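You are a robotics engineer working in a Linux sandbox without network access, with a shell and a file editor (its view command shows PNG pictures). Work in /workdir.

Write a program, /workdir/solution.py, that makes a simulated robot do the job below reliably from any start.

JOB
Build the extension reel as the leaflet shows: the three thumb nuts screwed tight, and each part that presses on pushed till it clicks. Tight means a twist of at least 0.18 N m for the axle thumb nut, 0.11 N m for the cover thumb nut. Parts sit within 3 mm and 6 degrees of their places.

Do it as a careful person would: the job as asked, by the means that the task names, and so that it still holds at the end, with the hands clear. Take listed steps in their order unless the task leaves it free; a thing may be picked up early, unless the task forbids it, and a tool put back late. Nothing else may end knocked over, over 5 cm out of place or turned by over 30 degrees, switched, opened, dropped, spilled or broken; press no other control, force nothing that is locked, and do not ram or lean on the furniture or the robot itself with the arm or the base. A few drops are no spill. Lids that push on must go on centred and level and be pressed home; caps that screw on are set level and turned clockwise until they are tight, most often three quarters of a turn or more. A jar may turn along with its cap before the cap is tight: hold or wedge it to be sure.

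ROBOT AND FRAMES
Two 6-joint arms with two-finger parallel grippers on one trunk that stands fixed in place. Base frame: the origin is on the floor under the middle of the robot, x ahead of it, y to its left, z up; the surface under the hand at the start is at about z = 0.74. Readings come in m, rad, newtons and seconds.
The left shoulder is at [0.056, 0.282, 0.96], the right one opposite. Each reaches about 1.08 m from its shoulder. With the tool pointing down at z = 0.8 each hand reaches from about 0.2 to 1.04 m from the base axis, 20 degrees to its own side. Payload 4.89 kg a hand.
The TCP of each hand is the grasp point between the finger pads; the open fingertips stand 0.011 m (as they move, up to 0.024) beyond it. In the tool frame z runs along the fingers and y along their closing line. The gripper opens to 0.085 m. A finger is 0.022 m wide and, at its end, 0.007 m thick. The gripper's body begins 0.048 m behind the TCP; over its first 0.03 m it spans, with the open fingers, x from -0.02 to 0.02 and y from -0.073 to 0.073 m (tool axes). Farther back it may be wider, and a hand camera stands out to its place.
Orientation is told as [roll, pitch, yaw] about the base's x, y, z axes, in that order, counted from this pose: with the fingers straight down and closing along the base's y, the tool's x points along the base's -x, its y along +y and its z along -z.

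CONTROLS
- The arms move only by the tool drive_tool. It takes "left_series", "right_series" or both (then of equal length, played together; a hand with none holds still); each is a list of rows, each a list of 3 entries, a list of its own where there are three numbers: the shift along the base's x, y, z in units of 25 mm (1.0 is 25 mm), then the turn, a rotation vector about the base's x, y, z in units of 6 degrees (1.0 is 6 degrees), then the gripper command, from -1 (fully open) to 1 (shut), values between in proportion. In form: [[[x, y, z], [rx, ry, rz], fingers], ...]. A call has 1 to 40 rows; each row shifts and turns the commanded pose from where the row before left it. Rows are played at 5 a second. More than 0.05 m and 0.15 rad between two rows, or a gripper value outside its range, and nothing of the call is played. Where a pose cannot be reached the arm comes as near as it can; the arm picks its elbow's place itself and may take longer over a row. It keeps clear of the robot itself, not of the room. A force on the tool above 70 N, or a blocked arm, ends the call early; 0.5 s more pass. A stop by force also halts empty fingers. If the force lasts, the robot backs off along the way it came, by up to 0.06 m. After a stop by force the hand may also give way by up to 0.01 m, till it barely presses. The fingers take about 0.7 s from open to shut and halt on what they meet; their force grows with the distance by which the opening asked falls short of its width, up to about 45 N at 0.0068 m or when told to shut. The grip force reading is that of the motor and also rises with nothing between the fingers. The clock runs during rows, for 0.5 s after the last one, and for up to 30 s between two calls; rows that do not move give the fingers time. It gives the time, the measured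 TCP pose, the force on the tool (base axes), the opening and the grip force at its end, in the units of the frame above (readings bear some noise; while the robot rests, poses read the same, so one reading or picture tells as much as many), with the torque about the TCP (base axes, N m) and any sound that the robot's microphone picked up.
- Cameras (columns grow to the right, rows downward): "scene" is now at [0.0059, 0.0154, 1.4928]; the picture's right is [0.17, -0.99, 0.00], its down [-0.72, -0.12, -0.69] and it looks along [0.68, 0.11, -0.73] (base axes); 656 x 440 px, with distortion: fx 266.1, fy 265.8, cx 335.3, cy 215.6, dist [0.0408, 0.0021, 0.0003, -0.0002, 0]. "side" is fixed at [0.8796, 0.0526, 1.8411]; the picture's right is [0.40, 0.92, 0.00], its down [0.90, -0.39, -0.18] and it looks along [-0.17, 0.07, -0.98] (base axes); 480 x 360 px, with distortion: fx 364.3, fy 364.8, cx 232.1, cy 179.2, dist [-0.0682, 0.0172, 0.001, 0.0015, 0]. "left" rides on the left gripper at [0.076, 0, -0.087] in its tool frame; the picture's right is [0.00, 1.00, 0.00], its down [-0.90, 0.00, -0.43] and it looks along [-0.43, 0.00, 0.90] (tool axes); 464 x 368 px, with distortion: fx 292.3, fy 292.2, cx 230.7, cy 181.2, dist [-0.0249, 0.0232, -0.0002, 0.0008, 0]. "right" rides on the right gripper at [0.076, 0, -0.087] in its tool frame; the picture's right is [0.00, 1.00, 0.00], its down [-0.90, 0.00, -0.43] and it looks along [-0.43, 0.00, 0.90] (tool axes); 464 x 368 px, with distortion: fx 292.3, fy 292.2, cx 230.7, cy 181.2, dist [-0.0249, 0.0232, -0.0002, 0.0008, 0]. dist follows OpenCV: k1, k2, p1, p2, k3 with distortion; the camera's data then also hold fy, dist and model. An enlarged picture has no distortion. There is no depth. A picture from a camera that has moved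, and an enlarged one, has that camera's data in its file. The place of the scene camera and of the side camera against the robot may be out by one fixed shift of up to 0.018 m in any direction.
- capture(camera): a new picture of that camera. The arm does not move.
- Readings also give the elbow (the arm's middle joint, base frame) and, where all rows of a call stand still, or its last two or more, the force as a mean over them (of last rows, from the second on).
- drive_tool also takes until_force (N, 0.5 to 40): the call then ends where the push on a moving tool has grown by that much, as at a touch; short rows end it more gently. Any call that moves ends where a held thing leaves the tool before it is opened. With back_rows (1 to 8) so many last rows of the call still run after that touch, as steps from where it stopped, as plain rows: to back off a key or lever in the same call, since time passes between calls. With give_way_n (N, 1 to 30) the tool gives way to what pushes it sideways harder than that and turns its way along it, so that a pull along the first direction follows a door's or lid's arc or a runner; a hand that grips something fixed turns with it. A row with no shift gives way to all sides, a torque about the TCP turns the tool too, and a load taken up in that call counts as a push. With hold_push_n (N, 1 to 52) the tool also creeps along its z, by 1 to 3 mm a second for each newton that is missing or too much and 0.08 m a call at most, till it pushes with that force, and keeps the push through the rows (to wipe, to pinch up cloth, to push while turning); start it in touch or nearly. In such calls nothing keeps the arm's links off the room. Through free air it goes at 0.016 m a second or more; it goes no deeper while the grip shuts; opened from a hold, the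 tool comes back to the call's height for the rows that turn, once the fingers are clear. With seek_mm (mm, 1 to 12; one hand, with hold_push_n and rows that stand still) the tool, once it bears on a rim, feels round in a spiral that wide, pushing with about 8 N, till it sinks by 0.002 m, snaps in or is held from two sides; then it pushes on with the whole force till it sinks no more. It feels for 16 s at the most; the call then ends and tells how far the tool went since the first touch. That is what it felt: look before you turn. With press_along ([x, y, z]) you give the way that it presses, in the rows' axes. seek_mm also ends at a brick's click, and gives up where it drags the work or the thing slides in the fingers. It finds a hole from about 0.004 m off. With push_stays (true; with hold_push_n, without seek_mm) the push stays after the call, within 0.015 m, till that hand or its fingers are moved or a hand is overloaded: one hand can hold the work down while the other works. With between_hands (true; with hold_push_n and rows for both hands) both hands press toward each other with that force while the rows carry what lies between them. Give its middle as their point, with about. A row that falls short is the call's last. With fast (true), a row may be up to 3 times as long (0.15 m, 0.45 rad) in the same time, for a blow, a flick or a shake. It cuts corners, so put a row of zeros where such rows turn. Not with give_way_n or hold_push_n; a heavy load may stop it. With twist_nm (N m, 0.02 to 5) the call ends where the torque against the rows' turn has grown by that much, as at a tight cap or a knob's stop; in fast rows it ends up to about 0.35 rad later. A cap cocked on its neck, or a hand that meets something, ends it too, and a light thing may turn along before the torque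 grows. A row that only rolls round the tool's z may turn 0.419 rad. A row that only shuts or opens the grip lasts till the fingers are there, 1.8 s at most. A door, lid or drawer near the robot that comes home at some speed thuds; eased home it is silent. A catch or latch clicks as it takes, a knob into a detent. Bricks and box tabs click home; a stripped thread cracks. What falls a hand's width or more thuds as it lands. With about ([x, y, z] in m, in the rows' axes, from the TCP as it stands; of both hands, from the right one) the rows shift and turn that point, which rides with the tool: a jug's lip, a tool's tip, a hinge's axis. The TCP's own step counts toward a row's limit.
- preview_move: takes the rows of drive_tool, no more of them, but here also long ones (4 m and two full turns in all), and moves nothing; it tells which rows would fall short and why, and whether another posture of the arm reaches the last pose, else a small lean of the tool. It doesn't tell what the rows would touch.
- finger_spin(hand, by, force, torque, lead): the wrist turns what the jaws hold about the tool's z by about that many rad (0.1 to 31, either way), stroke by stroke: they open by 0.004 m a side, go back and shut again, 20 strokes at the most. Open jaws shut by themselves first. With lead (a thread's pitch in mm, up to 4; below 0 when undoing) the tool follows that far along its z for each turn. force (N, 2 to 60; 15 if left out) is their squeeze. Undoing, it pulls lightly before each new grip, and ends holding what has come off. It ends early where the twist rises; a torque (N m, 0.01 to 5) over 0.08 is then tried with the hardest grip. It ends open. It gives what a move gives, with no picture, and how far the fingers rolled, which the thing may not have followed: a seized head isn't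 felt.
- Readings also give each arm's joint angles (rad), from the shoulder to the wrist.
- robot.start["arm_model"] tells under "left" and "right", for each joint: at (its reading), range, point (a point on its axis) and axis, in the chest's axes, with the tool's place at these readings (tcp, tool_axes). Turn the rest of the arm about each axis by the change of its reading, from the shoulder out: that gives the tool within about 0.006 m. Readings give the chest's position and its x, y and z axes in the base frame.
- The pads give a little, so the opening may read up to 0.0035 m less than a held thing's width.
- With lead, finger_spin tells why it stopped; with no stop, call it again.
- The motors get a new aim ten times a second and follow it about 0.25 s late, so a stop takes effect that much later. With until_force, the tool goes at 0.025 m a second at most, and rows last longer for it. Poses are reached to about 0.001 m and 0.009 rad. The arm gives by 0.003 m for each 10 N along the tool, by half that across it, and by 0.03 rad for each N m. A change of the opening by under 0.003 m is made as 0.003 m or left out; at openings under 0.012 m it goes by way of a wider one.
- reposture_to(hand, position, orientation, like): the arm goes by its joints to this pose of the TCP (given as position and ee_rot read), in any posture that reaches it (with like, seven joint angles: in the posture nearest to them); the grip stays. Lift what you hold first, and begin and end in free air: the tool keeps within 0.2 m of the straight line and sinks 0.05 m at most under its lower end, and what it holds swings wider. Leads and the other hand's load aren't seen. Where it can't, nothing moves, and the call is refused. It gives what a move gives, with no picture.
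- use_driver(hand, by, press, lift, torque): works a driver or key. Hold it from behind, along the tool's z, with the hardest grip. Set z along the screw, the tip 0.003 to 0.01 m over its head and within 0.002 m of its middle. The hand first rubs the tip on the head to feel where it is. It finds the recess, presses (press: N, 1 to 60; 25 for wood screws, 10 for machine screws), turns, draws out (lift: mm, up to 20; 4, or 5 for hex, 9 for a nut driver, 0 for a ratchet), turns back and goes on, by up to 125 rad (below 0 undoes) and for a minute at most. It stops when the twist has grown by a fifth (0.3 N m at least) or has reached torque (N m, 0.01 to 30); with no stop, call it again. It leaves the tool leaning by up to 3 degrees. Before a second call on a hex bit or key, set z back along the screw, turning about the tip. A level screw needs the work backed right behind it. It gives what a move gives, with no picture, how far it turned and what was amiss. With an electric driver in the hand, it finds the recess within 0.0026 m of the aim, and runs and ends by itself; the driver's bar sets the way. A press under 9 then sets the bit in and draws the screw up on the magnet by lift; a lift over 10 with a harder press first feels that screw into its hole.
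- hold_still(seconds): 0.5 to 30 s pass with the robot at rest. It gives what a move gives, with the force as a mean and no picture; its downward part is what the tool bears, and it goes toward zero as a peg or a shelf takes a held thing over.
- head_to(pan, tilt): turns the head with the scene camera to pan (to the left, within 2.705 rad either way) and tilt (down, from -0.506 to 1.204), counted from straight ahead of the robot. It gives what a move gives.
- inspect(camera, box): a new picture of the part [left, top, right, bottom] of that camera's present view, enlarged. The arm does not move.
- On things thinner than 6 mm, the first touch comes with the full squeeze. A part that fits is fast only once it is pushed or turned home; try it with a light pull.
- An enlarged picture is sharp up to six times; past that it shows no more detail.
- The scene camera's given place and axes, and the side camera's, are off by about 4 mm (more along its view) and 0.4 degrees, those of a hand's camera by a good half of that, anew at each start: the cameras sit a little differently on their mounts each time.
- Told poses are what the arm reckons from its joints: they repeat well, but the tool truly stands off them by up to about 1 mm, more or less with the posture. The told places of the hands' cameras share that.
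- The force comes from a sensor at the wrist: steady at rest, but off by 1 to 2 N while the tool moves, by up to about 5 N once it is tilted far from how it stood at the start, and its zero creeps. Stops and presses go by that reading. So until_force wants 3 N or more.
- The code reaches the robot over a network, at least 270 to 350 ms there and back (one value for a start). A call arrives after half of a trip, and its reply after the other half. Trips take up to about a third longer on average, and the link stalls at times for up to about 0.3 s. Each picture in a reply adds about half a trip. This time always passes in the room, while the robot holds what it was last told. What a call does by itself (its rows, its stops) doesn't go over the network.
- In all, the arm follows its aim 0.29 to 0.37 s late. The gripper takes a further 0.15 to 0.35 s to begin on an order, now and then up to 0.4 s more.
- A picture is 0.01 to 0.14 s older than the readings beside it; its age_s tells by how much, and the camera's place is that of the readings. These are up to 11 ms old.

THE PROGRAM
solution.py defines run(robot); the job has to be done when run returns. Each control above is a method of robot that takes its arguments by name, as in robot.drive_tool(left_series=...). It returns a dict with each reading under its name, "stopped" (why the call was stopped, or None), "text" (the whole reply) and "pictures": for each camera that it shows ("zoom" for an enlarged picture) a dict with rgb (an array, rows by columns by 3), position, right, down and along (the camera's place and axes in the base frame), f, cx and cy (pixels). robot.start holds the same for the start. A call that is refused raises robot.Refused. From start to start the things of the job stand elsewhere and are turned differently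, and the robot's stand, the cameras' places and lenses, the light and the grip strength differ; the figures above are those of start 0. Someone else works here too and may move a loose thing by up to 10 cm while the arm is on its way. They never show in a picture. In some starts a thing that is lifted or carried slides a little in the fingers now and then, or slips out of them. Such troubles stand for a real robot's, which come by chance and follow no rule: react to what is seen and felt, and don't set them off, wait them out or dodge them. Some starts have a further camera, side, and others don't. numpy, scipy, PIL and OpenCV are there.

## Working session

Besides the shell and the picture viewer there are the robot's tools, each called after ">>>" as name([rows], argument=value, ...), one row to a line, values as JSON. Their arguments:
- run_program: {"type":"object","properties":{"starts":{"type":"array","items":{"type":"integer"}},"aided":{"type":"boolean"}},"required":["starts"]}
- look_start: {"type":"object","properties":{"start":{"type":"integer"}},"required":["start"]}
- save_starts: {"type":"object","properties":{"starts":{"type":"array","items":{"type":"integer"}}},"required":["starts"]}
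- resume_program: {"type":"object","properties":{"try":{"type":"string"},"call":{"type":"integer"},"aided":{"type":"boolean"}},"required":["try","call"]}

Start 0 reads:
time_s: 0.0
left_position: [0.5503, 0.2706, 1.063]
left_ee_rot: [0.0, 0.0, 0.0]
left_contact_force: [0.0, 0.0, 0.0]
left_wrist_torque: [0.0, 0.0, 0.0]
left_grip_width: 0.0851
left_finger_force: 0.2
left_joint angles: [0.031, 0.024, 0.0, 1.751, 1.777, 1.571, 0.031]
left_elbow: [0.0709, 0.4133, 1.385]
right_position: [0.5716, -0.1764, 1.0358]
right_ee_rot: [0.0, 0.0, 0.0]
right_contact_force: [0.0, 0.0, 0.0]
right_wrist_torque: [0.0, 0.0, 0.0]
right_grip_width: 0.0851
right_finger_force: 0.0
right_joint angles: [0.206, 0.169, 0.0, 1.662, 1.831, 1.571, 0.206]
right_elbow: [0.129, -0.3981, 1.379]
chest position: [-0.0, -0.0001, 0.9602]
chest axes: [[1.0, 0.0, 0.0], [0.0, 1.0, 0.0], [0.0, 0.0, 1.0]]
head pan, tilt: [0.166, 0.813]
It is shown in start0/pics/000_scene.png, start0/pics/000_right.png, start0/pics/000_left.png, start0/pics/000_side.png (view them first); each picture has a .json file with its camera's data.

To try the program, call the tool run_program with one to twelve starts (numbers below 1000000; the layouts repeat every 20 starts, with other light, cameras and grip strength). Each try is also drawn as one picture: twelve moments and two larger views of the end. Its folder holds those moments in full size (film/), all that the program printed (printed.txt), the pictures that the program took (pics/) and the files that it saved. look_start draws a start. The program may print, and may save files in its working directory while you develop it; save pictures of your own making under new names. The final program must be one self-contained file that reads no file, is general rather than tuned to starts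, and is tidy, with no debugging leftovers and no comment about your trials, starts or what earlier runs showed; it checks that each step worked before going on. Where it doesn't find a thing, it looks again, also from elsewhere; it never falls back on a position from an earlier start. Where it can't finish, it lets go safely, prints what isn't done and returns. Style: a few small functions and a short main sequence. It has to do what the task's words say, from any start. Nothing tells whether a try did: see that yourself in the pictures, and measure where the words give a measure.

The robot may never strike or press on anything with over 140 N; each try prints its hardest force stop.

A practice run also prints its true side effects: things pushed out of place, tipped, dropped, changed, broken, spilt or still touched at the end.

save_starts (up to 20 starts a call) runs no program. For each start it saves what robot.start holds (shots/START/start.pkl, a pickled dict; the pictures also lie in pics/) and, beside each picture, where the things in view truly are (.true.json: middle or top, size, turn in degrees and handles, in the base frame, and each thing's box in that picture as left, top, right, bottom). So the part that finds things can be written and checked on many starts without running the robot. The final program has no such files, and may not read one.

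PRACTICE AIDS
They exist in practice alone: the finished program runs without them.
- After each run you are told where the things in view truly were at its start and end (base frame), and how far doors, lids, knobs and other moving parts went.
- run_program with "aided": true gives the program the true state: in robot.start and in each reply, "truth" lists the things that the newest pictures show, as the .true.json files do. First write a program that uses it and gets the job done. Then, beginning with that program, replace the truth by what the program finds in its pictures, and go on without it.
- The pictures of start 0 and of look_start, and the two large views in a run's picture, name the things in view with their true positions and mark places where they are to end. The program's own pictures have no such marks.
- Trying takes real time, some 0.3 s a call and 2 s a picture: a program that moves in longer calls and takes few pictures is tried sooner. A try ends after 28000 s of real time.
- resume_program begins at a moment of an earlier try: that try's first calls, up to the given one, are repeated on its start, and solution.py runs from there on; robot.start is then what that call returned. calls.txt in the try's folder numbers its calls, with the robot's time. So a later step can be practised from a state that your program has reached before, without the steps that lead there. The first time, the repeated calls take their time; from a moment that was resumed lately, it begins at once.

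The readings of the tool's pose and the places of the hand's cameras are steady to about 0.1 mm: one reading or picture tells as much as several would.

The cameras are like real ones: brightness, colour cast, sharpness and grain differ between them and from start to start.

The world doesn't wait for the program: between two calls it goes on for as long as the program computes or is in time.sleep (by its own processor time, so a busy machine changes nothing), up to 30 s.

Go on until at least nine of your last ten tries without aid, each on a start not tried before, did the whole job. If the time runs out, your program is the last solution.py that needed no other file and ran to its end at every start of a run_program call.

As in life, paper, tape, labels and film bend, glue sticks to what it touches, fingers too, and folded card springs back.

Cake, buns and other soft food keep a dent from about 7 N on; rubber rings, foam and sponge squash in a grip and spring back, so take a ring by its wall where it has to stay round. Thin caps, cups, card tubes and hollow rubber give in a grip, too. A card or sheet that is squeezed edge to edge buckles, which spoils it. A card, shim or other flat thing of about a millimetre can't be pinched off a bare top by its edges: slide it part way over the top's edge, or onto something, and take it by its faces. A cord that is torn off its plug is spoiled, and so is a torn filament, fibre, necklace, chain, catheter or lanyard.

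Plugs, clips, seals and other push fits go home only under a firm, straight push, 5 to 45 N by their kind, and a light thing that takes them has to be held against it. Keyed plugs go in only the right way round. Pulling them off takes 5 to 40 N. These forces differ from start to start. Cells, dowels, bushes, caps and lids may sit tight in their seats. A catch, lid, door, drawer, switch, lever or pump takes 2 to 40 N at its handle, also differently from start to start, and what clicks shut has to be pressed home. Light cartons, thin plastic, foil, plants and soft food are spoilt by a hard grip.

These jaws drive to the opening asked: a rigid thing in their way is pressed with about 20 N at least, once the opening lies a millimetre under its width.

```bash
cd /workdir; ls -laR . | head -50; cat start0/pics/*.json; nproc; free -g; python3 --version
```

```text
.:
total 16
drwxr-xr-x  4 agent agent 4096 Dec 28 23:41 .
drwxr-xr-x 22 root  root  4096 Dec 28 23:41 ..
drwxr-xr-x  2 agent agent 4096 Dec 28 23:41 pics
drwxr-xr-x  3 agent agent 4096 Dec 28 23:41 start0

./pics:
total 8
drwxr-xr-x 2 agent agent 4096 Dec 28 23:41 .
drwxr-xr-x 4 agent agent 4096 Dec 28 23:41 ..

./start0:
total 12
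drwxr-xr-x 3 agent agent 4096 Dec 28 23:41 .
drwxr-xr-x 4 agent agent 4096 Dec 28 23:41 ..
drwxr-xr-x 2 agent agent 4096 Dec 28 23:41 pics

./start0/pics:
total 1112
drwxr-xr-x 2 agent agent   4096 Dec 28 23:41 .
drwxr-xr-x 3 agent agent   4096 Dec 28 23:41 ..
-rw-r--r-- 1 agent agent    274 Jan  1  1970 000_left.json
-rw-r--r-- 1 agent agent 248648 Jan  1  1970 000_left.png
-rw-r--r-- 1 agent agent    273 Jan  1  1970 000_right.json
-rw-r--r-- 1 agent agent 203426 Jan  1  1970 000_right.png
-rw-r--r-- 1 agent agent    274 Jan  1  1970 000_scene.json
-rw-r--r-- 1 agent agent 396764 Jan  1  1970 000_scene.png
-rw-r--r-- 1 agent agent    274 Jan  1  1970 000_side.json
-rw-r--r-- 1 agent agent 262087 Jan  1  1970 000_side.png
{"position": [0.4738, 0.2709, 1.1493], "right": [-0.0004, 1.0, 0.0005], "down": [0.9027, 0.0002, 0.4303], "along": [0.4303, 0.0006, -0.9027], "f": 292.3, "cx": 230.7, "cy": 181.2, "fy": 292.2, "dist": [-0.0249, 0.0232, -0.0002, 0.0008, 0], "model": "radial", "age_s": 0.019}{"position": [0.4971, -0.1767, 1.1225], "right": [-0.0004, 1.0, 0.0007], "down": [0.903, 0.0001, 0.4295], "along": [0.4295, 0.0008, -0.903], "f": 292.3, "cx": 230.7, "cy": 181.2, "fy": 292.2, "dist": [-0.0249, 0.0232, -0.0002, 0.0008, 0], "model": "radial", "age_s": 0.049}{"position": [0.0059, 0.0154, 1.4928], "right": [0.1652, -0.9863, 0.0], "down": [-0.717, -0.1201, -0.6867], "along": [0.6772, 0.1134, -0.727], "f": 266.1, "cx": 335.3, "cy": 215.6, "fy": 265.8, "dist": [0.0408, 0.0021, 0.0003, -0.0002, 0], "model": "radial", "age_s": 0.052}{"position": [0.8796, 0.0526, 1.8411], "right": [0.3975, 0.9176, 0.0], "down": [0.9026, -0.3909, -0.1805], "along": [-0.1656, 0.0717, -0.9836], "f": 364.3, "cx": 232.1, "cy": 179.2, "fy": 364.8, "dist": [-0.0682, 0.0172, 0.001, 0.0015, 0], "model":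 "radial", "age_s": 0.049}2
               total        used        free      shared  buff/cache   available
Mem:               3           0           3           0           0           3
Swap:              0           0           0
Python 3.13.15
```

View /workdir/start0/pics/000_scene.png

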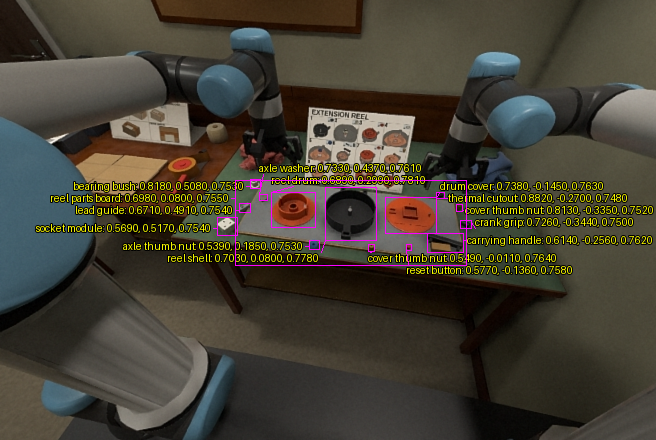

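View /workdir/start0/pics/000_right.png

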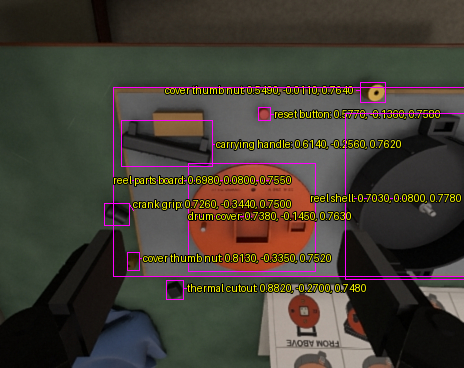

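View /workdir/start0/pics/000_left.png

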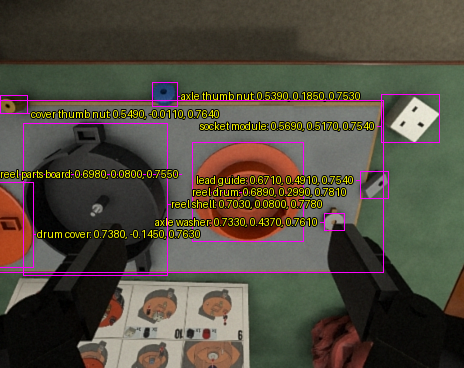

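View /workdir/start0/pics/000_side.png

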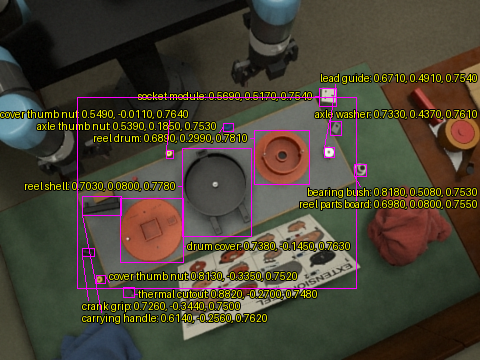

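>>> save_starts(starts=[0,1,2,3,4,5,6,7,8,9,10,11,12,13,14,15,16,17,18,19])

```text
shots/0: start.pkl, pics/000_scene.true.json, pics/000_right.true.json, pics/000_left.true.json, pics/000_side.true.json
shots/1: start.pkl, pics/000_scene.true.json, pics/000_right.true.json, pics/000_left.true.json, pics/000_side.true.json
shots/2: start.pkl, pics/000_scene.true.json, pics/000_right.true.json, pics/000_left.true.json, pics/000_side.true.json
shots/3: start.pkl, pics/000_scene.true.json, pics/000_right.true.json, pics/000_left.true.json, pics/000_side.true.json
shots/4: start.pkl, pics/000_scene.true.json, pics/000_right.true.json, pics/000_left.true.json, pics/000_side.true.json
shots/5: start.pkl, pics/000_scene.true.json, pics/000_right.true.json, pics/000_left.true.json, pics/000_side.true.json
shots/6: start.pkl, pics/000_scene.true.json, pics/000_right.true.json, pics/000_left.true.json, pics/000_side.true.json
shots/7: start.pkl, pics/000_scene.true.json, pics/000_right.true.json, pics/000_left.true.json, pics/000_side.true.json
shots/8: start.pkl, pics/000_scene.true.json, pics/000_right.true.json, pics/000_left.true.json, pics/000_side.true.json
shots/9: start.pkl, pics/000_scene.true.json, pics/000_right.true.json, pics/000_left.true.json, pics/000_side.true.json
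shots/10: start.pkl, pics/000_scene.true.json, pics/000_right.true.json, pics/000_left.true.json, pics/000_side.true.json
shots/11: start.pkl, pics/000_scene.true.json, pics/000_right.true.json, pics/000_left.true.json, pics/000_side.true.json
shots/12: start.pkl, pics/000_scene.true.json, pics/000_right.true.json, pics/000_left.true.json, pics/000_side.true.json
shots/13: start.pkl, pics/000_scene.true.json, pics/000_right.true.json, pics/000_left.true.json, pics/000_side.true.json
shots/14: start.pkl, pics/000_scene.true.json, pics/000_right.true.json, pics/000_left.true.json, pics/000_side.true.json
shots/15: start.pkl, pics/000_scene.true.json, pics/000_right.true.json, pics/000_left.true.json, pics/000_side.true.json
shots/16: start.pkl, pics/000_scene.true.json, pics/000_right.true.json, pics/000_left.true.json, pics/000_side.true.json
shots/17: start.pkl, pics/000_scene.true.json, pics/000_right.true.json, pics/000_left.true.json, pics/000_side.true.json
shots/18: start.pkl, pics/000_scene.true.json, pics/000_right.true.json, pics/000_left.true.json, pics/000_side.true.json
shots/19: start.pkl, pics/000_scene.true.json, pics/000_right.true.json, pics/000_left.true.json, pics/000_side.true.json
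```

```bash
cd /workdir; cat > solution.py <<'E'
import numpy as np, cv2
def sv(n,r,k='zoom'):
    cv2.imwrite(n+'.png', r['pictures'][k]['rgb'][:,:,::-1])
def run(robot):
    print({k:v for k,v in robot.start.items() if k not in('pictures',)})
    r=robot.inspect(camera='scene', box=[300,100,425,185]); sv('leaf',r)
    print(r['text'])
    print({k:v for k,v in r['pictures']['zoom'].items() if k!='rgb'}, r['pictures']['zoom']['rgb'].shape)
    r=robot.inspect(camera='scene', box=[300,100,365,145]); sv('leaf1',r)
    r=robot.inspect(camera='scene', box=[355,105,420,150]); sv('leaf2',r)
    r=robot.inspect(camera='scene', box=[300,135,365,180]); sv('leaf3',r)
    r=robot.inspect(camera='scene', box=[355,140,420,185]); sv('leaf4',r)
    r=robot.inspect(camera='scene', box=[210,170,350,270]); sv('a',r)
    r=robot.inspect(camera='scene', box=[340,170,480,270]); sv('b',r)
E
```

```text
(no output)
```

>>> run_program(starts=[0], aided=true)

```text
start 0: the program ran to its end; ended at 4 s after 7 calls; force stops 0; side effects: none; picture: runs/002_start0/film.png
truly, at the start (base frame, m): bearing bush middle [0.818, 0.508, 0.753], turned -143.0 degrees; reel drum middle [0.689, 0.299, 0.781], turned 162.0 degrees; axle washer middle [0.733, 0.437, 0.761], turned -90.0 degrees; drum cover middle [0.738, -0.145, 0.763], turned -90.0 degrees; axle thumb nut middle [0.539, 0.185, 0.753], turned -112.0 degrees; lead guide middle [0.671, 0.491, 0.754], turned -147.0 degrees; cover thumb nut middle [0.549, -0.011, 0.764], turned 142.0 degrees; cover thumb nut middle [0.813, -0.335, 0.752], turned 70.0 degrees; thermal cutout middle [0.882, -0.27, 0.748], turned 113.0 degrees; reset button middle [0.577, -0.136, 0.758], turned -145.0 degrees; socket module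 middle [0.569, 0.517, 0.754], turned -29.0 degrees; crank grip middle [0.726, -0.344, 0.75], turned -36.0 degrees; carrying handle middle [0.614, -0.256, 0.762], turned 76.0 degrees; reel shell middle [0.703, 0.08, 0.778], turned -90.0 degrees; reel parts board middle [0.698, 0.08, 0.755], turned -90.0 degrees
truly, at the end (base frame, m): bearing bush middle [0.818, 0.508, 0.753], turned -143.0 degrees; reel drum middle [0.689, 0.299, 0.781], turned 162.0 degrees; axle washer middle [0.733, 0.437, 0.761], turned -90.0 degrees; drum cover middle [0.738, -0.145, 0.763], turned -90.0 degrees; axle thumb nut middle [0.539, 0.185, 0.753], turned -112.0 degrees; lead guide middle [0.671, 0.491, 0.754], turned -147.0 degrees; cover thumb nut middle [0.549, -0.011, 0.764], turned 142.0 degrees; cover thumb nut middle [0.813, -0.335, 0.752], turned 70.0 degrees; thermal cutout middle [0.882, -0.27, 0.748], turned 113.0 degrees; reset button middle [0.577, -0.136, 0.758], turned -145.0 degrees; socket module middle [0.569, 0.517, 0.754], turned -29.0 degrees; crank grip middle [0.726, -0.344, 0.75], turned -36.0 degrees; carrying handle middle [0.614, -0.256, 0.762], turned 76.0 degrees; reel shell middle [0.703, 0.08, 0.778], turned -90.0 degrees; reel parts board middle [0.698, 0.08, 0.755], turned -90.0 degrees
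7, 0.754], 'size': [0.046, 0.046, 0.028], 'yaw': -29.0, 'tilt': 0, 'foot_top_z': [0.74, 0.768]}, {'name': 'crank grip', 'centre': [0.726, -0.344, 0.75], 'size': [0.022, 0.022, 0.031], 'yaw': -36.0, 'tilt': 86, 'foot_top_z': [0.735, 0.766]}, {'name': 'carrying handle', 'centre': [0.614, -0.256, 0.762], 'size': [0.114, 0.02, 0.035], 'yaw': 76.0, 'tilt': 90, 'foot_top_z': [0.752, 0.772]}, {'name': 'reel shell', 'centre': [0.703, 0.08, 0.778], 'size': [0.187, 0.254, 0.053], 'yaw': -90.0, 'tilt': 0, 'foot_top_z': [0.752, 0.805]}, {'name': 'reel parts board', 'centre': [0.698, 0.08, 0.755], 'size': [0.8, 0.3, 0.03], 'yaw': -90.0, 'tilt': 0, 'foot_top_z': [0.74, 0.77]}], 'arm_model': {'left': {'at': [0.03124, 0.02531, 0.0, 1.75039, 1.77605, 1.57062, 0.03142], 'range': [[-2.96706, 2.96706], [-1.65806, 1.95477], [0.0, 0.0], [0.03491, 2.86234], [-1.15192, 4.76475], [-2.96706, 2.96706], [-3.05433, 3.05433]], 'point': [[0.06, 0.42, 0.0], [0.0557, 0.2821, 0.0], [0.0557, 0.2821, 0.0], [0.0705, 0.4127, 0.4249], [0.4541, 0.4007, 0.3451], [0.4502, 0.2737, 0.3451], [0.5502, 0.2706, 0.2451]], 'axis': [[0.0, 0.0, -1.0], [0.0313, 0.9995, 0.0], [0.0, 0.0, 0.0], [0.0313, 0.9995, 0.0], [-0.0313, -0.9995, 0.0], [0.9995, -0.0313, 0.0004], [-0.0004, 0.0002, 1.0]], 'slides': [False, False, False, False, False, False, False], 'tcp': [0.5502, 0.2706, 0.1031], 'tool_axes': [[-1.0, -0.0002, -0.0004], [-0.0002, 1.0, -0.0002], [0.0004, -0.0002, -1.0]]}, 'right': {'at': [0.2056, 0.17, 0.0, 1.66155, 1.83155, 1.57062, 0.2056], 'range': [[-2.96706, 2.96706], [-1.65806, 1.95477], [0.0, 0.0], [0.03491, 2.86234], [-1.15192, 4.76475], [-2.96706, 2.96706], [-3.05433, 3.05433]], 'point': [[0.06, -0.42, 0.0], [0.0318, -0.2849, 0.0], [0.0318, -0.2849, 0.0], [0.129, -0.3985, 0.4189], [0.4997, -0.3211, 0.3178], [0.4738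, -0.1968, 0.3178], [0.5717, -0.1764, 0.2178]], 'axis': [[0.0, 0.0, 1.0], [-0.2042, 0.9789, 0.0], [0.0, 0.0, 0.0], [-0.2042, 0.9789, 0.0], [0.2042, -0.9789, 0.0], [-0.9789, -0.2042, 0.0001], [-0.0001, 0.0001, -1.0]], 'slides': [False, False, False, False, False, False, False], 'tcp': [0.5717, -0.1764, 0.0757], 'tool_axes': [[-1.0, -0.0001, 0.0001], [-0.0001, 1.0, 0.0001], [-0.0001, 0.0001, -1.0]]}}}
5.26 times; it has an f, cx and cy of its own
{'position': array([0.0059, 0.0154, 1.4928]), 'right': array([ 0.1652, -0.9863,  0.    ]), 'down': array([-0.717 , -0.1201, -0.6867]), 'along': array([ 0.6772,  0.1134, -0.727 ]), 'f': 1400.2, 'cx': 185.7, 'cy': 604.3, 'age_s': 0.052} (444, 656, 3)
```

```bash
cd /workdir; ls -R runs/002_start0; head -c 6000 runs/002_start0/printed.txt; echo; cat shots/0/pics/000_scene.true.json; cat runs/002_start0/calls.txt
```

```text
runs/002_start0:
a.png
b.png
calls.txt
film
film.png
leaf.png
leaf1.png
leaf2.png
leaf3.png
leaf4.png
pics
printed.txt
solution.py

runs/002_start0/film:
00_0s.png
01_0s.png
02_0s.png
03_0s.png
04_0s.png
05_0s.png
06_4s.png
07_4s.png
08_4s.png
09_4s.png
10_4s.png
11_4s.png

runs/002_start0/pics:
000_left.json
000_left.png
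000_right.json
000_right.png
000_scene.json
000_scene.png
000_side.json
000_side.png
001_zoom.json
001_zoom.png
002_zoom.json
002_zoom.png
003_zoom.json
003_zoom.png
004_zoom.json
004_zoom.png
005_zoom.json
005_zoom.png
006_zoom.json
006_zoom.png
007_zoom.json
007_zoom.png
{'stopped': None, 'text': 'time_s: 0.0\nleft_position: [0.5503, 0.2706, 1.063]\nleft_ee_rot: [0.0, 0.0, 0.0]\nleft_contact_force: [0.0, 0.0, 0.0]\nleft_wrist_torque: [0.0, 0.0, 0.0]\nleft_grip_width: 0.0851\nleft_finger_force: 0.2\nleft_joint angles: [0.031, 0.024, 0.0, 1.751, 1.777, 1.571, 0.031]\nleft_elbow: [0.0709, 0.4133, 1.385]\nright_position: [0.5716, -0.1764, 1.0358]\nright_ee_rot: [0.0, 0.0, 0.0]\nright_contact_force: [0.0, 0.0, 0.0]\nright_wrist_torque: [0.0, 0.0, 0.0]\nright_grip_width: 0.0851\nright_finger_force: 0.0\nright_joint angles: [0.206, 0.169, 0.0, 1.662, 1.831, 1.571, 0.206]\nright_elbow: [0.129, -0.3981, 1.379]\nchest position: [-0.0, -0.0001, 0.9602]\nchest axes: [[1.0, 0.0, 0.0], [0.0, 1.0, 0.0], [0.0, 0.0, 1.0]]\nhead pan, tilt: [0.166, 0.813]', 'time_s': 0.0, 'left_position': [0.5503, 0.2706, 1.063], 'left_ee_rot': [0.0, 0.0, 0.0], 'left_contact_force': [0.0, 0.0, 0.0], 'left_wrist_torque': [0.0, 0.0, 0.0], 'left_grip_width': 0.0851, 'left_finger_force': 0.2, 'left_joint angles': [0.031, 0.024, 0.0, 1.751, 1.777, 1.571, 0.031], 'left_elbow': [0.0709, 0.4133, 1.385], 'right_position': [0.5716, -0.1764, 1.0358], 'right_ee_rot': [0.0, 0.0, 0.0], 'right_contact_force': [0.0, 0.0, 0.0], 'right_wrist_torque': [0.0, 0.0, 0.0], 'right_grip_width': 0.0851, 'right_finger_force': 0.0, 'right_joint angles': [0.206, 0.169, 0.0, 1.662, 1.831, 1.571, 0.206], 'right_elbow': [0.129, -0.3981, 1.379], 'chest position': [-0.0, -0.0001, 0.9602], 'chest axes': [[1.0, 0.0, 0.0], [0.0, 1.0, 0.0], [0.0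, 0.0, 1.0]], 'head pan, tilt': [0.166, 0.813], 'truth': [{'name': 'bearing bush', 'centre': [0.818, 0.508, 0.753], 'size': [0.038, 0.036, 0.027], 'yaw': -143.0, 'tilt': 0, 'foot_top_z': [0.74, 0.767]}, {'name': 'reel drum', 'centre': [0.689, 0.299, 0.781], 'size': [0.17, 0.166, 0.058], 'yaw': 162.0, 'tilt': 0, 'foot_top_z': [0.752, 0.81]}, {'name': 'axle washer', 'centre': [0.733, 0.437, 0.761], 'size': [0.032, 0.03, 0.002], 'yaw': -90.0, 'tilt': 0, 'foot_top_z': [0.76, 0.762]}, {'name': 'drum cover', 'centre': [0.738, -0.145, 0.763], 'size': [0.187, 0.187, 0.022], 'yaw': -90.0, 'tilt': 0, 'foot_top_z': [0.752, 0.773]}, {'name': 'axle thumb nut', 'centre': [0.539, 0.185, 0.753], 'size': [0.031, 0.031, 0.014], 'yaw': -112.0, 'tilt': 41, 'foot_top_z': [0.734, 0.772]}, {'name': 'lead guide', 'centre': [0.671, 0.491, 0.754], 'size': [0.022, 0.012, 0.04], 'yaw': -147.0, 'tilt': 108, 'foot_top_z': [0.74, 0.768]}, {'name': 'cover thumb nut', 'centre': [0.549, -0.011, 0.764], 'size': [0.02, 0.02, 0.024], 'yaw': 142.0, 'tilt': 0, 'foot_top_z': [0.752, 0.776]}, {'name': 'cover thumb nut', 'centre': [0.813, -0.335, 0.752], 'size': [0.02, 0.02, 0.024], 'yaw': 70.0, 'tilt': 0, 'foot_top_z': [0.74, 0.764]}, {'name': 'thermal cutout', 'centre': [0.882, -0.27, 0.748], 'size': [0.02, 0.016, 0.029], 'yaw': 113.0, 'tilt': 90, 'foot_top_z': [0.74, 0.756]}, {'name': 'reset button', 'centre': [0.577, -0.136, 0.758], 'size': [0.014, 0.014, 0.012], 'yaw': -145.0, 'tilt': 0, 'foot_top_z': [0.752, 0.764]}, {'name': 'socket module', 'centre': [0.569, 0.517, 0.754], 'size': [0.046, 0.046, 0.028], 'yaw': -29.0, 'tilt': 0, 'foot_top_z': [0.74, 0.768]}, {'name': 'crank grip', 'centre': [0.726, -0.344, 0.75], 'size': [0.022, 0.022, 0.031], 'yaw': -36.0, 'tilt': 86, 'foot_top_z': [0.735, 0.766]}, {'name':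 'carrying handle', 'centre': [0.614, -0.256, 0.762], 'size': [0.114, 0.02, 0.035], 'yaw': 76.0, 'tilt': 90, 'foot_top_z': [0.752, 0.772]}, {'name': 'reel shell', 'centre': [0.703, 0.08, 0.778], 'size': [0.187, 0.254, 0.053], 'yaw': -90.0, 'tilt': 0, 'foot_top_z': [0.752, 0.805]}, {'name': 'reel parts board', 'centre': [0.698, 0.08, 0.755], 'size': [0.8, 0.3, 0.03], 'yaw': -90.0, 'tilt': 0, 'foot_top_z': [0.74, 0.77]}], 'arm_model': {'left': {'at': [0.03124, 0.02531, 0.0, 1.75039, 1.77605, 1.57062, 0.03142], 'range': [[-2.96706, 2.96706], [-1.65806, 1.95477], [0.0, 0.0], [0.03491, 2.86234], [-1.15192, 4.76475], [-2.96706, 2.96706], [-3.05433, 3.05433]], 'point': [[0.06, 0.42, 0.0], [0.0557, 0.2821, 0.0], [0.0557, 0.2821, 0.0], [0.0705, 0.4127, 0.4249], [0.4541, 0.4007, 0.3451], [0.4502, 0.2737, 0.3451], [0.5502, 0.2706, 0.2451]], 'axis': [[0.0, 0.0, -1.0], [0.0313, 0.9995, 0.0], [0.0, 0.0, 0.0], [0.0313, 0.9995, 0.0], [-0.0313, -0.9995, 0.0], [0.9995, -0.0313, 0.0004], [-0.0004, 0.0002, 1.0]], 'slides': [False, False, False, False, False, False, False], 'tcp': [0.5502, 0.2706, 0.1031], 'tool_axes': [[-1.0, -0.0002, -0.0004], [-0.0002, 1.0, -0.0002], [0.0004, -0.0002, -1.0]]}, 'right': {'at': [0.2056, 0.17, 0.0, 1.66155, 1.83155, 1.57062, 0.2056], 'range': [[-2.96706, 2.96706], [-1.65806, 1.95477], [0.0, 0.0], [0.03491, 2.86234], [-1.15192, 4.76475], [-2.96706, 2.96706], [-3.05433, 3.05433]], 'point': [[0.06, -0.42, 0.0], [0.0318, -0.2849, 0.0], [0.0318, -0.2849, 0.0], [0.129, -0.3985, 0.4189], [0.4997, -0.3211, 0.3178], [0.4738, -0.1968, 0.3178], [0.5717, -0.1764, 0.2178]], 'axis': [[0.0, 0.0, 1.0], [-0.2042, 0.9789, 0.0], [0.0, 0.0, 0.0], [-0.2042, 0.9789, 0.0], [0.2042, -0.9789, 0.0], [-0.9789, -0.2042, 0.0001], [-0.0001, 0.0001, -1.0]], 'slides': [False, False, False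, False, False, False, False], 'tcp': [0.5717, -0.1764, 0.0757], 'tool_axes': [[-1.0, -0.0001, 0.0001], [-0.0001, 1.0, 0.0001], [-0.0001, 0.0001, -1.0]]}}}
5.26 times; it has an f, cx and cy of its own
{'position': array([0.0059, 0.0154, 1.4928]), 'right': array([ 0.1652, -0.9863,  0.    ]), 'down': array([-0.717 , -0.1201, -0.6867]), 'along': array([ 0.6772,  0.1134, -0.727 ]), 'f': 1400.2, 'cx': 185.7, 'cy': 604.3, 'age_s': 0.052} (444, 656, 3)

{"time_s": 0.0, "things": [{"name": "bearing bush", "centre": [0.818, 0.508, 0.753], "size": [0.038, 0.036, 0.027], "yaw": -143.0, "tilt": 0, "foot_top_z": [0.74, 0.767], "box": [250, 179, 260, 188]}, {"name": "reel drum", "centre": [0.689, 0.299, 0.781], "size": [0.17, 0.166, 0.058], "yaw": 162.0, "tilt": 0, "foot_top_z": [0.752, 0.81], "box": [271, 192, 315, 227]}, {"name": "axle washer", "centre": [0.733, 0.437, 0.761], "size": [0.032, 0.03, 0.002], "yaw": -90.0, "tilt": 0, "foot_top_z": [0.76, 0.762], "box": [259, 194, 267, 200]}, {"name": "drum cover", "centre": [0.738, -0.145, 0.763], "size": [0.187, 0.187, 0.022], "yaw": -90.0, "tilt": 0, "foot_top_z": [0.752, 0.773], "box": [385, 197, 436, 233]}, {"name": "axle thumb nut", "centre": [0.539, 0.185, 0.753], "size": [0.031, 0.031, 0.014], "yaw": -112.0, "tilt": 41, "foot_top_z": [0.734, 0.772], "box": [309, 240, 319, 249]}, {"name": "lead guide", "centre": [0.671, 0.491, 0.754], "size": [0.022, 0.012, 0.04], "yaw": -147.0, "tilt": 108, "foot_top_z": [0.74, 0.768], "box": [239, 203, 250, 212]}, {"name": "cover thumb nut", "centre": [0.549, -0.011, 0.764], "size": [0.02, 0.02, 0.024], "yaw": 142.0, "tilt": 0, "foot_top_z": [0.752, 0.776], "box": [368, 244, 374, 251]}, {"name": "cover thumb nut", "centre": [0.813, -0.335, 0.752], "size": [0.02, 0.02, 0.024], "yaw": 70.0, "tilt":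 0, "foot_top_z": [0.74, 0.764], "box": [456, 204, 462, 211]}, {"name": "thermal cutout", "centre": [0.882, -0.27, 0.748], "size": [0.02, 0.016, 0.029], "yaw": 113.0, "tilt": 90, "foot_top_z": [0.74, 0.756], "box": [436, 192, 444, 198]}, {"name": "reset button", "centre": [0.577, -0.136, 0.758], "size": [0.014, 0.014, 0.012], "yaw": -145.0, "tilt": 0, "foot_top_z": [0.752, 0.764], "box": [406, 244, 411, 250]}, {"name": "socket module", "centre": [0.569, 0.517, 0.754], "size": [0.046, 0.046, 0.028], "yaw": -29.0, "tilt": 0, "foot_top_z": [0.74, 0.768], "box": [217, 217, 237, 235]}, {"name": "crank grip", "centre": [0.726, -0.344, 0.75], "size": [0.022, 0.022, 0.031], "yaw": -36.0, "tilt": 86, "foot_top_z": [0.735, 0.766], "box": [460, 220, 471, 228]}, {"name": "carrying handle", "centre": [0.614, -0.256, 0.762], "size": [0.114, 0.02, 0.035], "yaw": 76.0, "tilt": 90, "foot_top_z": [0.752, 0.772], "box": [427, 233, 463, 252]}, {"name": "reel shell", "centre": [0.703, 0.08, 0.778], "size": [0.187, 0.254, 0.053], "yaw": -90.0, "tilt": 0, "foot_top_z": [0.752, 0.805], "box": [325, 187, 376, 240]}, {"name": "reel parts board", "centre": [0.698, 0.08, 0.755], "size": [0.8, 0.3, 0.03], "yaw": -90.0, "tilt": 0, "foot_top_z": [0.74, 0.77], "box": [235, 180, 466, 265]}]}1 0.2 s inspect
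2 0.8 s inspect
3 1.3 s inspect
4 1.9 s inspect
5 2.5 s inspect
6 3.1 s inspect
7 3.6 s inspect
```

View /workdir/runs/002_start0/leaf.png

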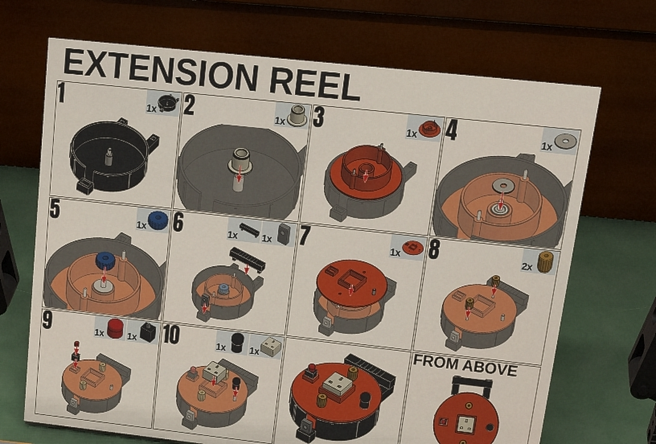

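View /workdir/runs/002_start0/a.png

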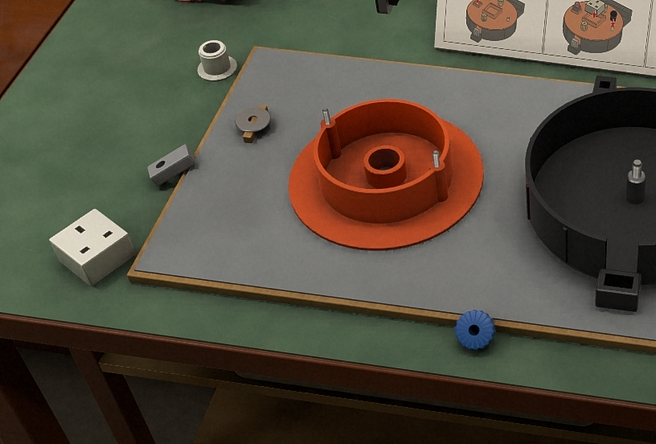

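View /workdir/runs/002_start0/b.png

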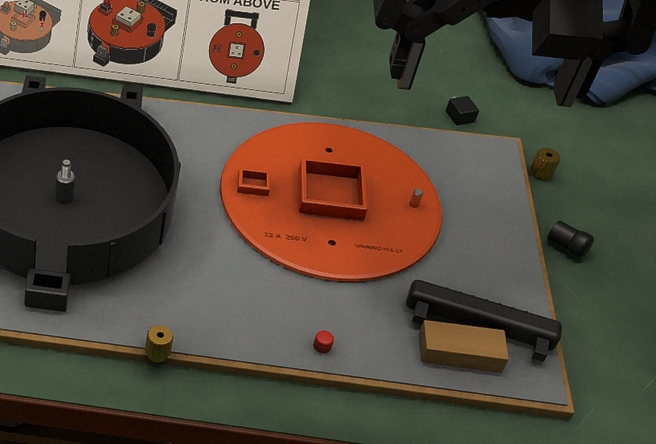

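View /workdir/runs/002_start0/film.png

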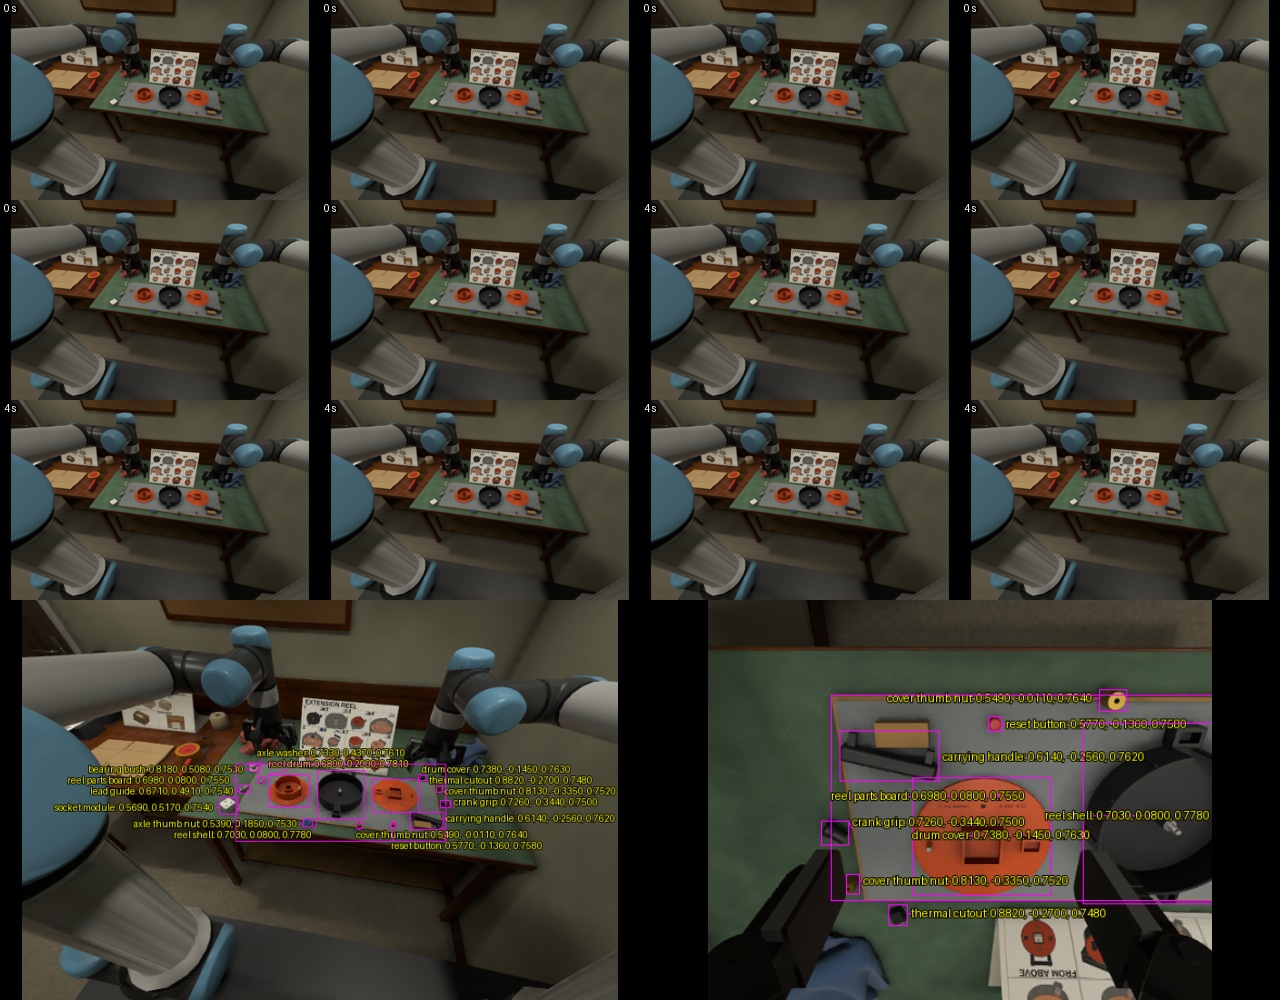

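```bash
cd /workdir; cat > tab.py <<'E'
import json,glob,pickle
from collections import defaultdict
D=defaultdict(list)
for s in range(20):
    seen={}
    for f in sorted(glob.glob(f'shots/{s}/pics/*.true.json')):
        for t in json.load(open(f))['things']:
            seen[(t['name'],tuple(t['centre']))]=t
    for t in seen.values(): D[t['name']].append((s,t))
for n,l in D.items():
    print(n)
    for s,t in l: print('  ',s,*t['centre'],'|',*t['size'],'|',int(t['yaw']),t['tilt'],*t['foot_top_z'])
E
python3 tab.py > tab.txt; wc tab.txt; grep -v '^ ' tab.txt; awk '/^(reel|drum|axle wash)/{p=1} /^(bear|axle th|lead|cover|thermal|reset|socket|crank|carry)/{p=0} p' tab.txt
```

```text
  318  3972 19059 tab.txt
bearing bush
reel drum
axle washer
drum cover
axle thumb nut
lead guide
cover thumb nut
thermal cutout
reset button
socket module
crank grip
carrying handle
reel shell
reel parts board
reel leaflet
reel drum
   0 0.689 0.299 0.781 | 0.17 0.166 0.058 | 162 0 0.752 0.81
   1 0.793 0.2 0.781 | 0.17 0.166 0.058 | -90 0 0.752 0.81
   2 0.762 0.135 0.781 | 0.17 0.166 0.058 | -169 0 0.752 0.81
   3 0.693 0.1 0.781 | 0.17 0.166 0.058 | -90 0 0.752 0.81
   4 0.639 0.27 0.781 | 0.17 0.166 0.058 | 160 0 0.752 0.81
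   5 0.693 0.2 0.781 | 0.17 0.166 0.058 | -90 0 0.752 0.81
   6 0.843 0.25 0.781 | 0.17 0.166 0.058 | -90 0 0.752 0.81
   7 0.743 0.3 0.781 | 0.17 0.166 0.058 | -90 0 0.752 0.81
   8 0.793 0.15 0.781 | 0.17 0.166 0.058 | -90 0 0.752 0.81
   9 0.743 0.2 0.781 | 0.17 0.166 0.058 | -90 0 0.752 0.81
   10 0.843 0.25 0.781 | 0.17 0.166 0.058 | -90 0 0.752 0.81
   11 0.743 0.25 0.781 | 0.17 0.166 0.058 | -90 0 0.752 0.81
   12 0.793 0.2 0.781 | 0.17 0.166 0.058 | -90 0 0.752 0.81
   13 0.793 0.2 0.781 | 0.17 0.166 0.058 | -90 0 0.752 0.81
   14 0.743 0.25 0.781 | 0.17 0.166 0.058 | -90 0 0.752 0.81
   15 0.843 0.2 0.781 | 0.17 0.166 0.058 | -90 0 0.752 0.81
   16 0.693 0.25 0.781 | 0.17 0.166 0.058 | -90 0 0.752 0.81
   17 0.644 0.246 0.781 | 0.17 0.166 0.058 | 5 0 0.752 0.81
   18 0.693 0.1 0.781 | 0.17 0.166 0.058 | -90 0 0.752 0.81
   19 0.743 0.2 0.781 | 0.17 0.166 0.058 | -90 0 0.752 0.81
axle washer
   0 0.733 0.437 0.761 | 0.032 0.03 0.002 | -90 0 0.76 0.762
   1 0.783 0.337 0.761 | 0.032 0.03 0.002 | -90 0 0.76 0.762
   2 0.733 0.287 0.761 | 0.032 0.03 0.002 | -90 0 0.76 0.762
   3 0.683 0.237 0.761 | 0.032 0.03 0.002 | -90 0 0.76 0.762
   4 0.783 0.387 0.761 | 0.032 0.03 0.002 | -90 0 0.76 0.762
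   5 0.683 0.337 0.761 | 0.032 0.03 0.002 | -90 0 0.76 0.762
   6 0.833 0.387 0.761 | 0.032 0.03 0.002 | -90 0 0.76 0.762
   7 0.733 0.437 0.761 | 0.032 0.03 0.002 | -90 0 0.76 0.762
   8 0.783 0.287 0.761 | 0.032 0.03 0.002 | -90 0 0.76 0.762
   9 0.733 0.337 0.761 | 0.032 0.03 0.002 | -90 0 0.76 0.762
   10 0.833 0.387 0.761 | 0.032 0.03 0.002 | -90 0 0.76 0.762
   11 0.733 0.387 0.761 | 0.032 0.03 0.002 | -90 0 0.76 0.762
   12 0.783 0.337 0.761 | 0.032 0.03 0.002 | -90 0 0.76 0.762
   13 0.783 0.337 0.761 | 0.032 0.03 0.002 | -90 0 0.76 0.762
   14 0.733 0.387 0.761 | 0.032 0.03 0.002 | -90 0 0.76 0.762
   15 0.833 0.337 0.761 | 0.032 0.03 0.002 | -90 0 0.76 0.762
   16 0.683 0.387 0.761 | 0.032 0.03 0.002 | -90 0 0.76 0.762
   17 0.783 0.387 0.761 | 0.032 0.03 0.002 | -90 0 0.76 0.762
   18 0.683 0.237 0.761 | 0.032 0.03 0.002 | -90 0 0.76 0.762
   19 0.733 0.337 0.761 | 0.032 0.03 0.002 | -90 0 0.76 0.762
drum cover
   0 0.738 -0.145 0.763 | 0.187 0.187 0.022 | -90 0 0.752 0.773
   1 0.788 -0.245 0.763 | 0.187 0.187 0.022 | -90 0 0.752 0.773
   2 0.738 -0.295 0.763 | 0.187 0.187 0.022 | -90 0 0.752 0.773
   3 0.688 -0.345 0.763 | 0.187 0.187 0.022 | -90 0 0.752 0.773
   4 0.802 -0.176 0.763 | 0.187 0.187 0.022 | 94 0 0.752 0.773
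   5 0.688 -0.245 0.763 | 0.187 0.187 0.022 | -90 0 0.752 0.773
   6 0.838 -0.195 0.763 | 0.187 0.187 0.022 | -90 0 0.752 0.773
   7 0.738 -0.145 0.763 | 0.187 0.187 0.022 | -90 0 0.752 0.773
   8 0.788 -0.295 0.763 | 0.187 0.187 0.022 | -90 0 0.752 0.773
   9 0.738 -0.245 0.763 | 0.187 0.187 0.022 | -90 0 0.752 0.773
   10 0.838 -0.195 0.763 | 0.187 0.187 0.022 | -90 0 0.752 0.773
   11 0.738 -0.195 0.763 | 0.187 0.187 0.022 | -90 0 0.752 0.773
   12 0.788 -0.245 0.763 | 0.187 0.187 0.022 | -90 0 0.752 0.773
   13 0.788 -0.245 0.763 | 0.187 0.187 0.022 | -90 0 0.752 0.773
   14 0.738 -0.195 0.763 | 0.187 0.187 0.022 | -90 0 0.752 0.773
   15 0.838 -0.245 0.763 | 0.187 0.187 0.022 | -90 0 0.752 0.773
   16 0.688 -0.195 0.763 | 0.187 0.187 0.022 | -90 0 0.752 0.773
   17 0.788 -0.195 0.763 | 0.187 0.187 0.022 | -90 0 0.752 0.773
   18 0.688 -0.345 0.763 | 0.187 0.187 0.022 | -90 0 0.752 0.773
   19 0.71 -0.248 0.763 | 0.187 0.187 0.022 | 180 0 0.752 0.773
reel shell
   0 0.703 0.08 0.778 | 0.187 0.254 0.053 | -90 0 0.752 0.805
   1 0.753 -0.02 0.778 | 0.187 0.254 0.053 | -90 0 0.752 0.805
   2 0.703 -0.07 0.778 | 0.187 0.254 0.053 | -90 0 0.752 0.805
   3 0.653 -0.12 0.778 | 0.187 0.254 0.053 | -90 0 0.752 0.805
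   4 0.753 0.03 0.778 | 0.187 0.254 0.053 | -90 0 0.752 0.805
   5 0.653 -0.02 0.778 | 0.187 0.254 0.053 | -90 0 0.752 0.805
   6 0.803 0.03 0.778 | 0.187 0.254 0.053 | -90 0 0.752 0.805
   7 0.703 0.08 0.778 | 0.187 0.254 0.053 | -90 0 0.752 0.805
   8 0.753 -0.07 0.778 | 0.187 0.254 0.053 | -90 0 0.752 0.805
   9 0.703 -0.02 0.778 | 0.187 0.254 0.053 | -90 0 0.752 0.805
   10 0.803 0.03 0.778 | 0.187 0.254 0.053 | -90 0 0.752 0.805
   11 0.703 0.03 0.778 | 0.187 0.254 0.053 | -90 0 0.752 0.805
   12 0.753 -0.02 0.778 | 0.187 0.254 0.053 | -90 0 0.752 0.805
   13 0.753 -0.02 0.778 | 0.187 0.254 0.053 | -90 0 0.752 0.805
   14 0.703 0.03 0.778 | 0.187 0.254 0.053 | -90 0 0.752 0.805
   15 0.803 -0.02 0.778 | 0.187 0.254 0.053 | -90 0 0.752 0.805
   16 0.653 0.03 0.778 | 0.187 0.254 0.053 | -90 0 0.752 0.805
   17 0.753 0.03 0.778 | 0.187 0.254 0.053 | -90 0 0.752 0.805
   18 0.653 -0.12 0.778 | 0.187 0.254 0.053 | -90 0 0.752 0.805
   19 0.703 -0.02 0.778 | 0.187 0.254 0.053 | -90 0 0.752 0.805
reel parts board
   0 0.698 0.08 0.755 | 0.8 0.3 0.03 | -90 0 0.74 0.77
   1 0.748 -0.02 0.755 | 0.8 0.3 0.03 | -90 0 0.74 0.77
   2 0.698 -0.07 0.755 | 0.8 0.3 0.03 | -90 0 0.74 0.77
   3 0.648 -0.12 0.755 | 0.8 0.3 0.03 | -90 0 0.74 0.77
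   4 0.748 0.03 0.755 | 0.8 0.3 0.03 | -90 0 0.74 0.77
   5 0.648 -0.02 0.755 | 0.8 0.3 0.03 | -90 0 0.74 0.77
   6 0.798 0.03 0.755 | 0.8 0.3 0.03 | -90 0 0.74 0.77
   7 0.698 0.08 0.755 | 0.8 0.3 0.03 | -90 0 0.74 0.77
   8 0.748 -0.07 0.755 | 0.8 0.3 0.03 | -90 0 0.74 0.77
   9 0.698 -0.02 0.755 | 0.8 0.3 0.03 | -90 0 0.74 0.77
   10 0.798 0.03 0.755 | 0.8 0.3 0.03 | -90 0 0.74 0.77
   11 0.698 0.03 0.755 | 0.8 0.3 0.03 | -90 0 0.74 0.77
   12 0.748 -0.02 0.755 | 0.8 0.3 0.03 | -90 0 0.74 0.77
   13 0.748 -0.02 0.755 | 0.8 0.3 0.03 | -90 0 0.74 0.77
   14 0.698 0.03 0.755 | 0.8 0.3 0.03 | -90 0 0.74 0.77
   15 0.798 -0.02 0.755 | 0.8 0.3 0.03 | -90 0 0.74 0.77
   16 0.648 0.03 0.755 | 0.8 0.3 0.03 | -90 0 0.74 0.77
   17 0.748 0.03 0.755 | 0.8 0.3 0.03 | -90 0 0.74 0.77
   18 0.648 -0.12 0.755 | 0.8 0.3 0.03 | -90 0 0.74 0.77
   19 0.698 -0.02 0.755 | 0.8 0.3 0.03 | -90 0 0.74 0.77
reel leaflet
   11 0.978 0.055 0.873 | 0.42 0.193 0.265 | -93 0 0.74 1.005
   16 0.928 0.105 0.873 | 0.42 0.193 0.265 | -86 0 0.74 1.005
   18 0.925 -0.092 0.873 | 0.42 0.193 0.265 | -89 0 0.74 1.005
```

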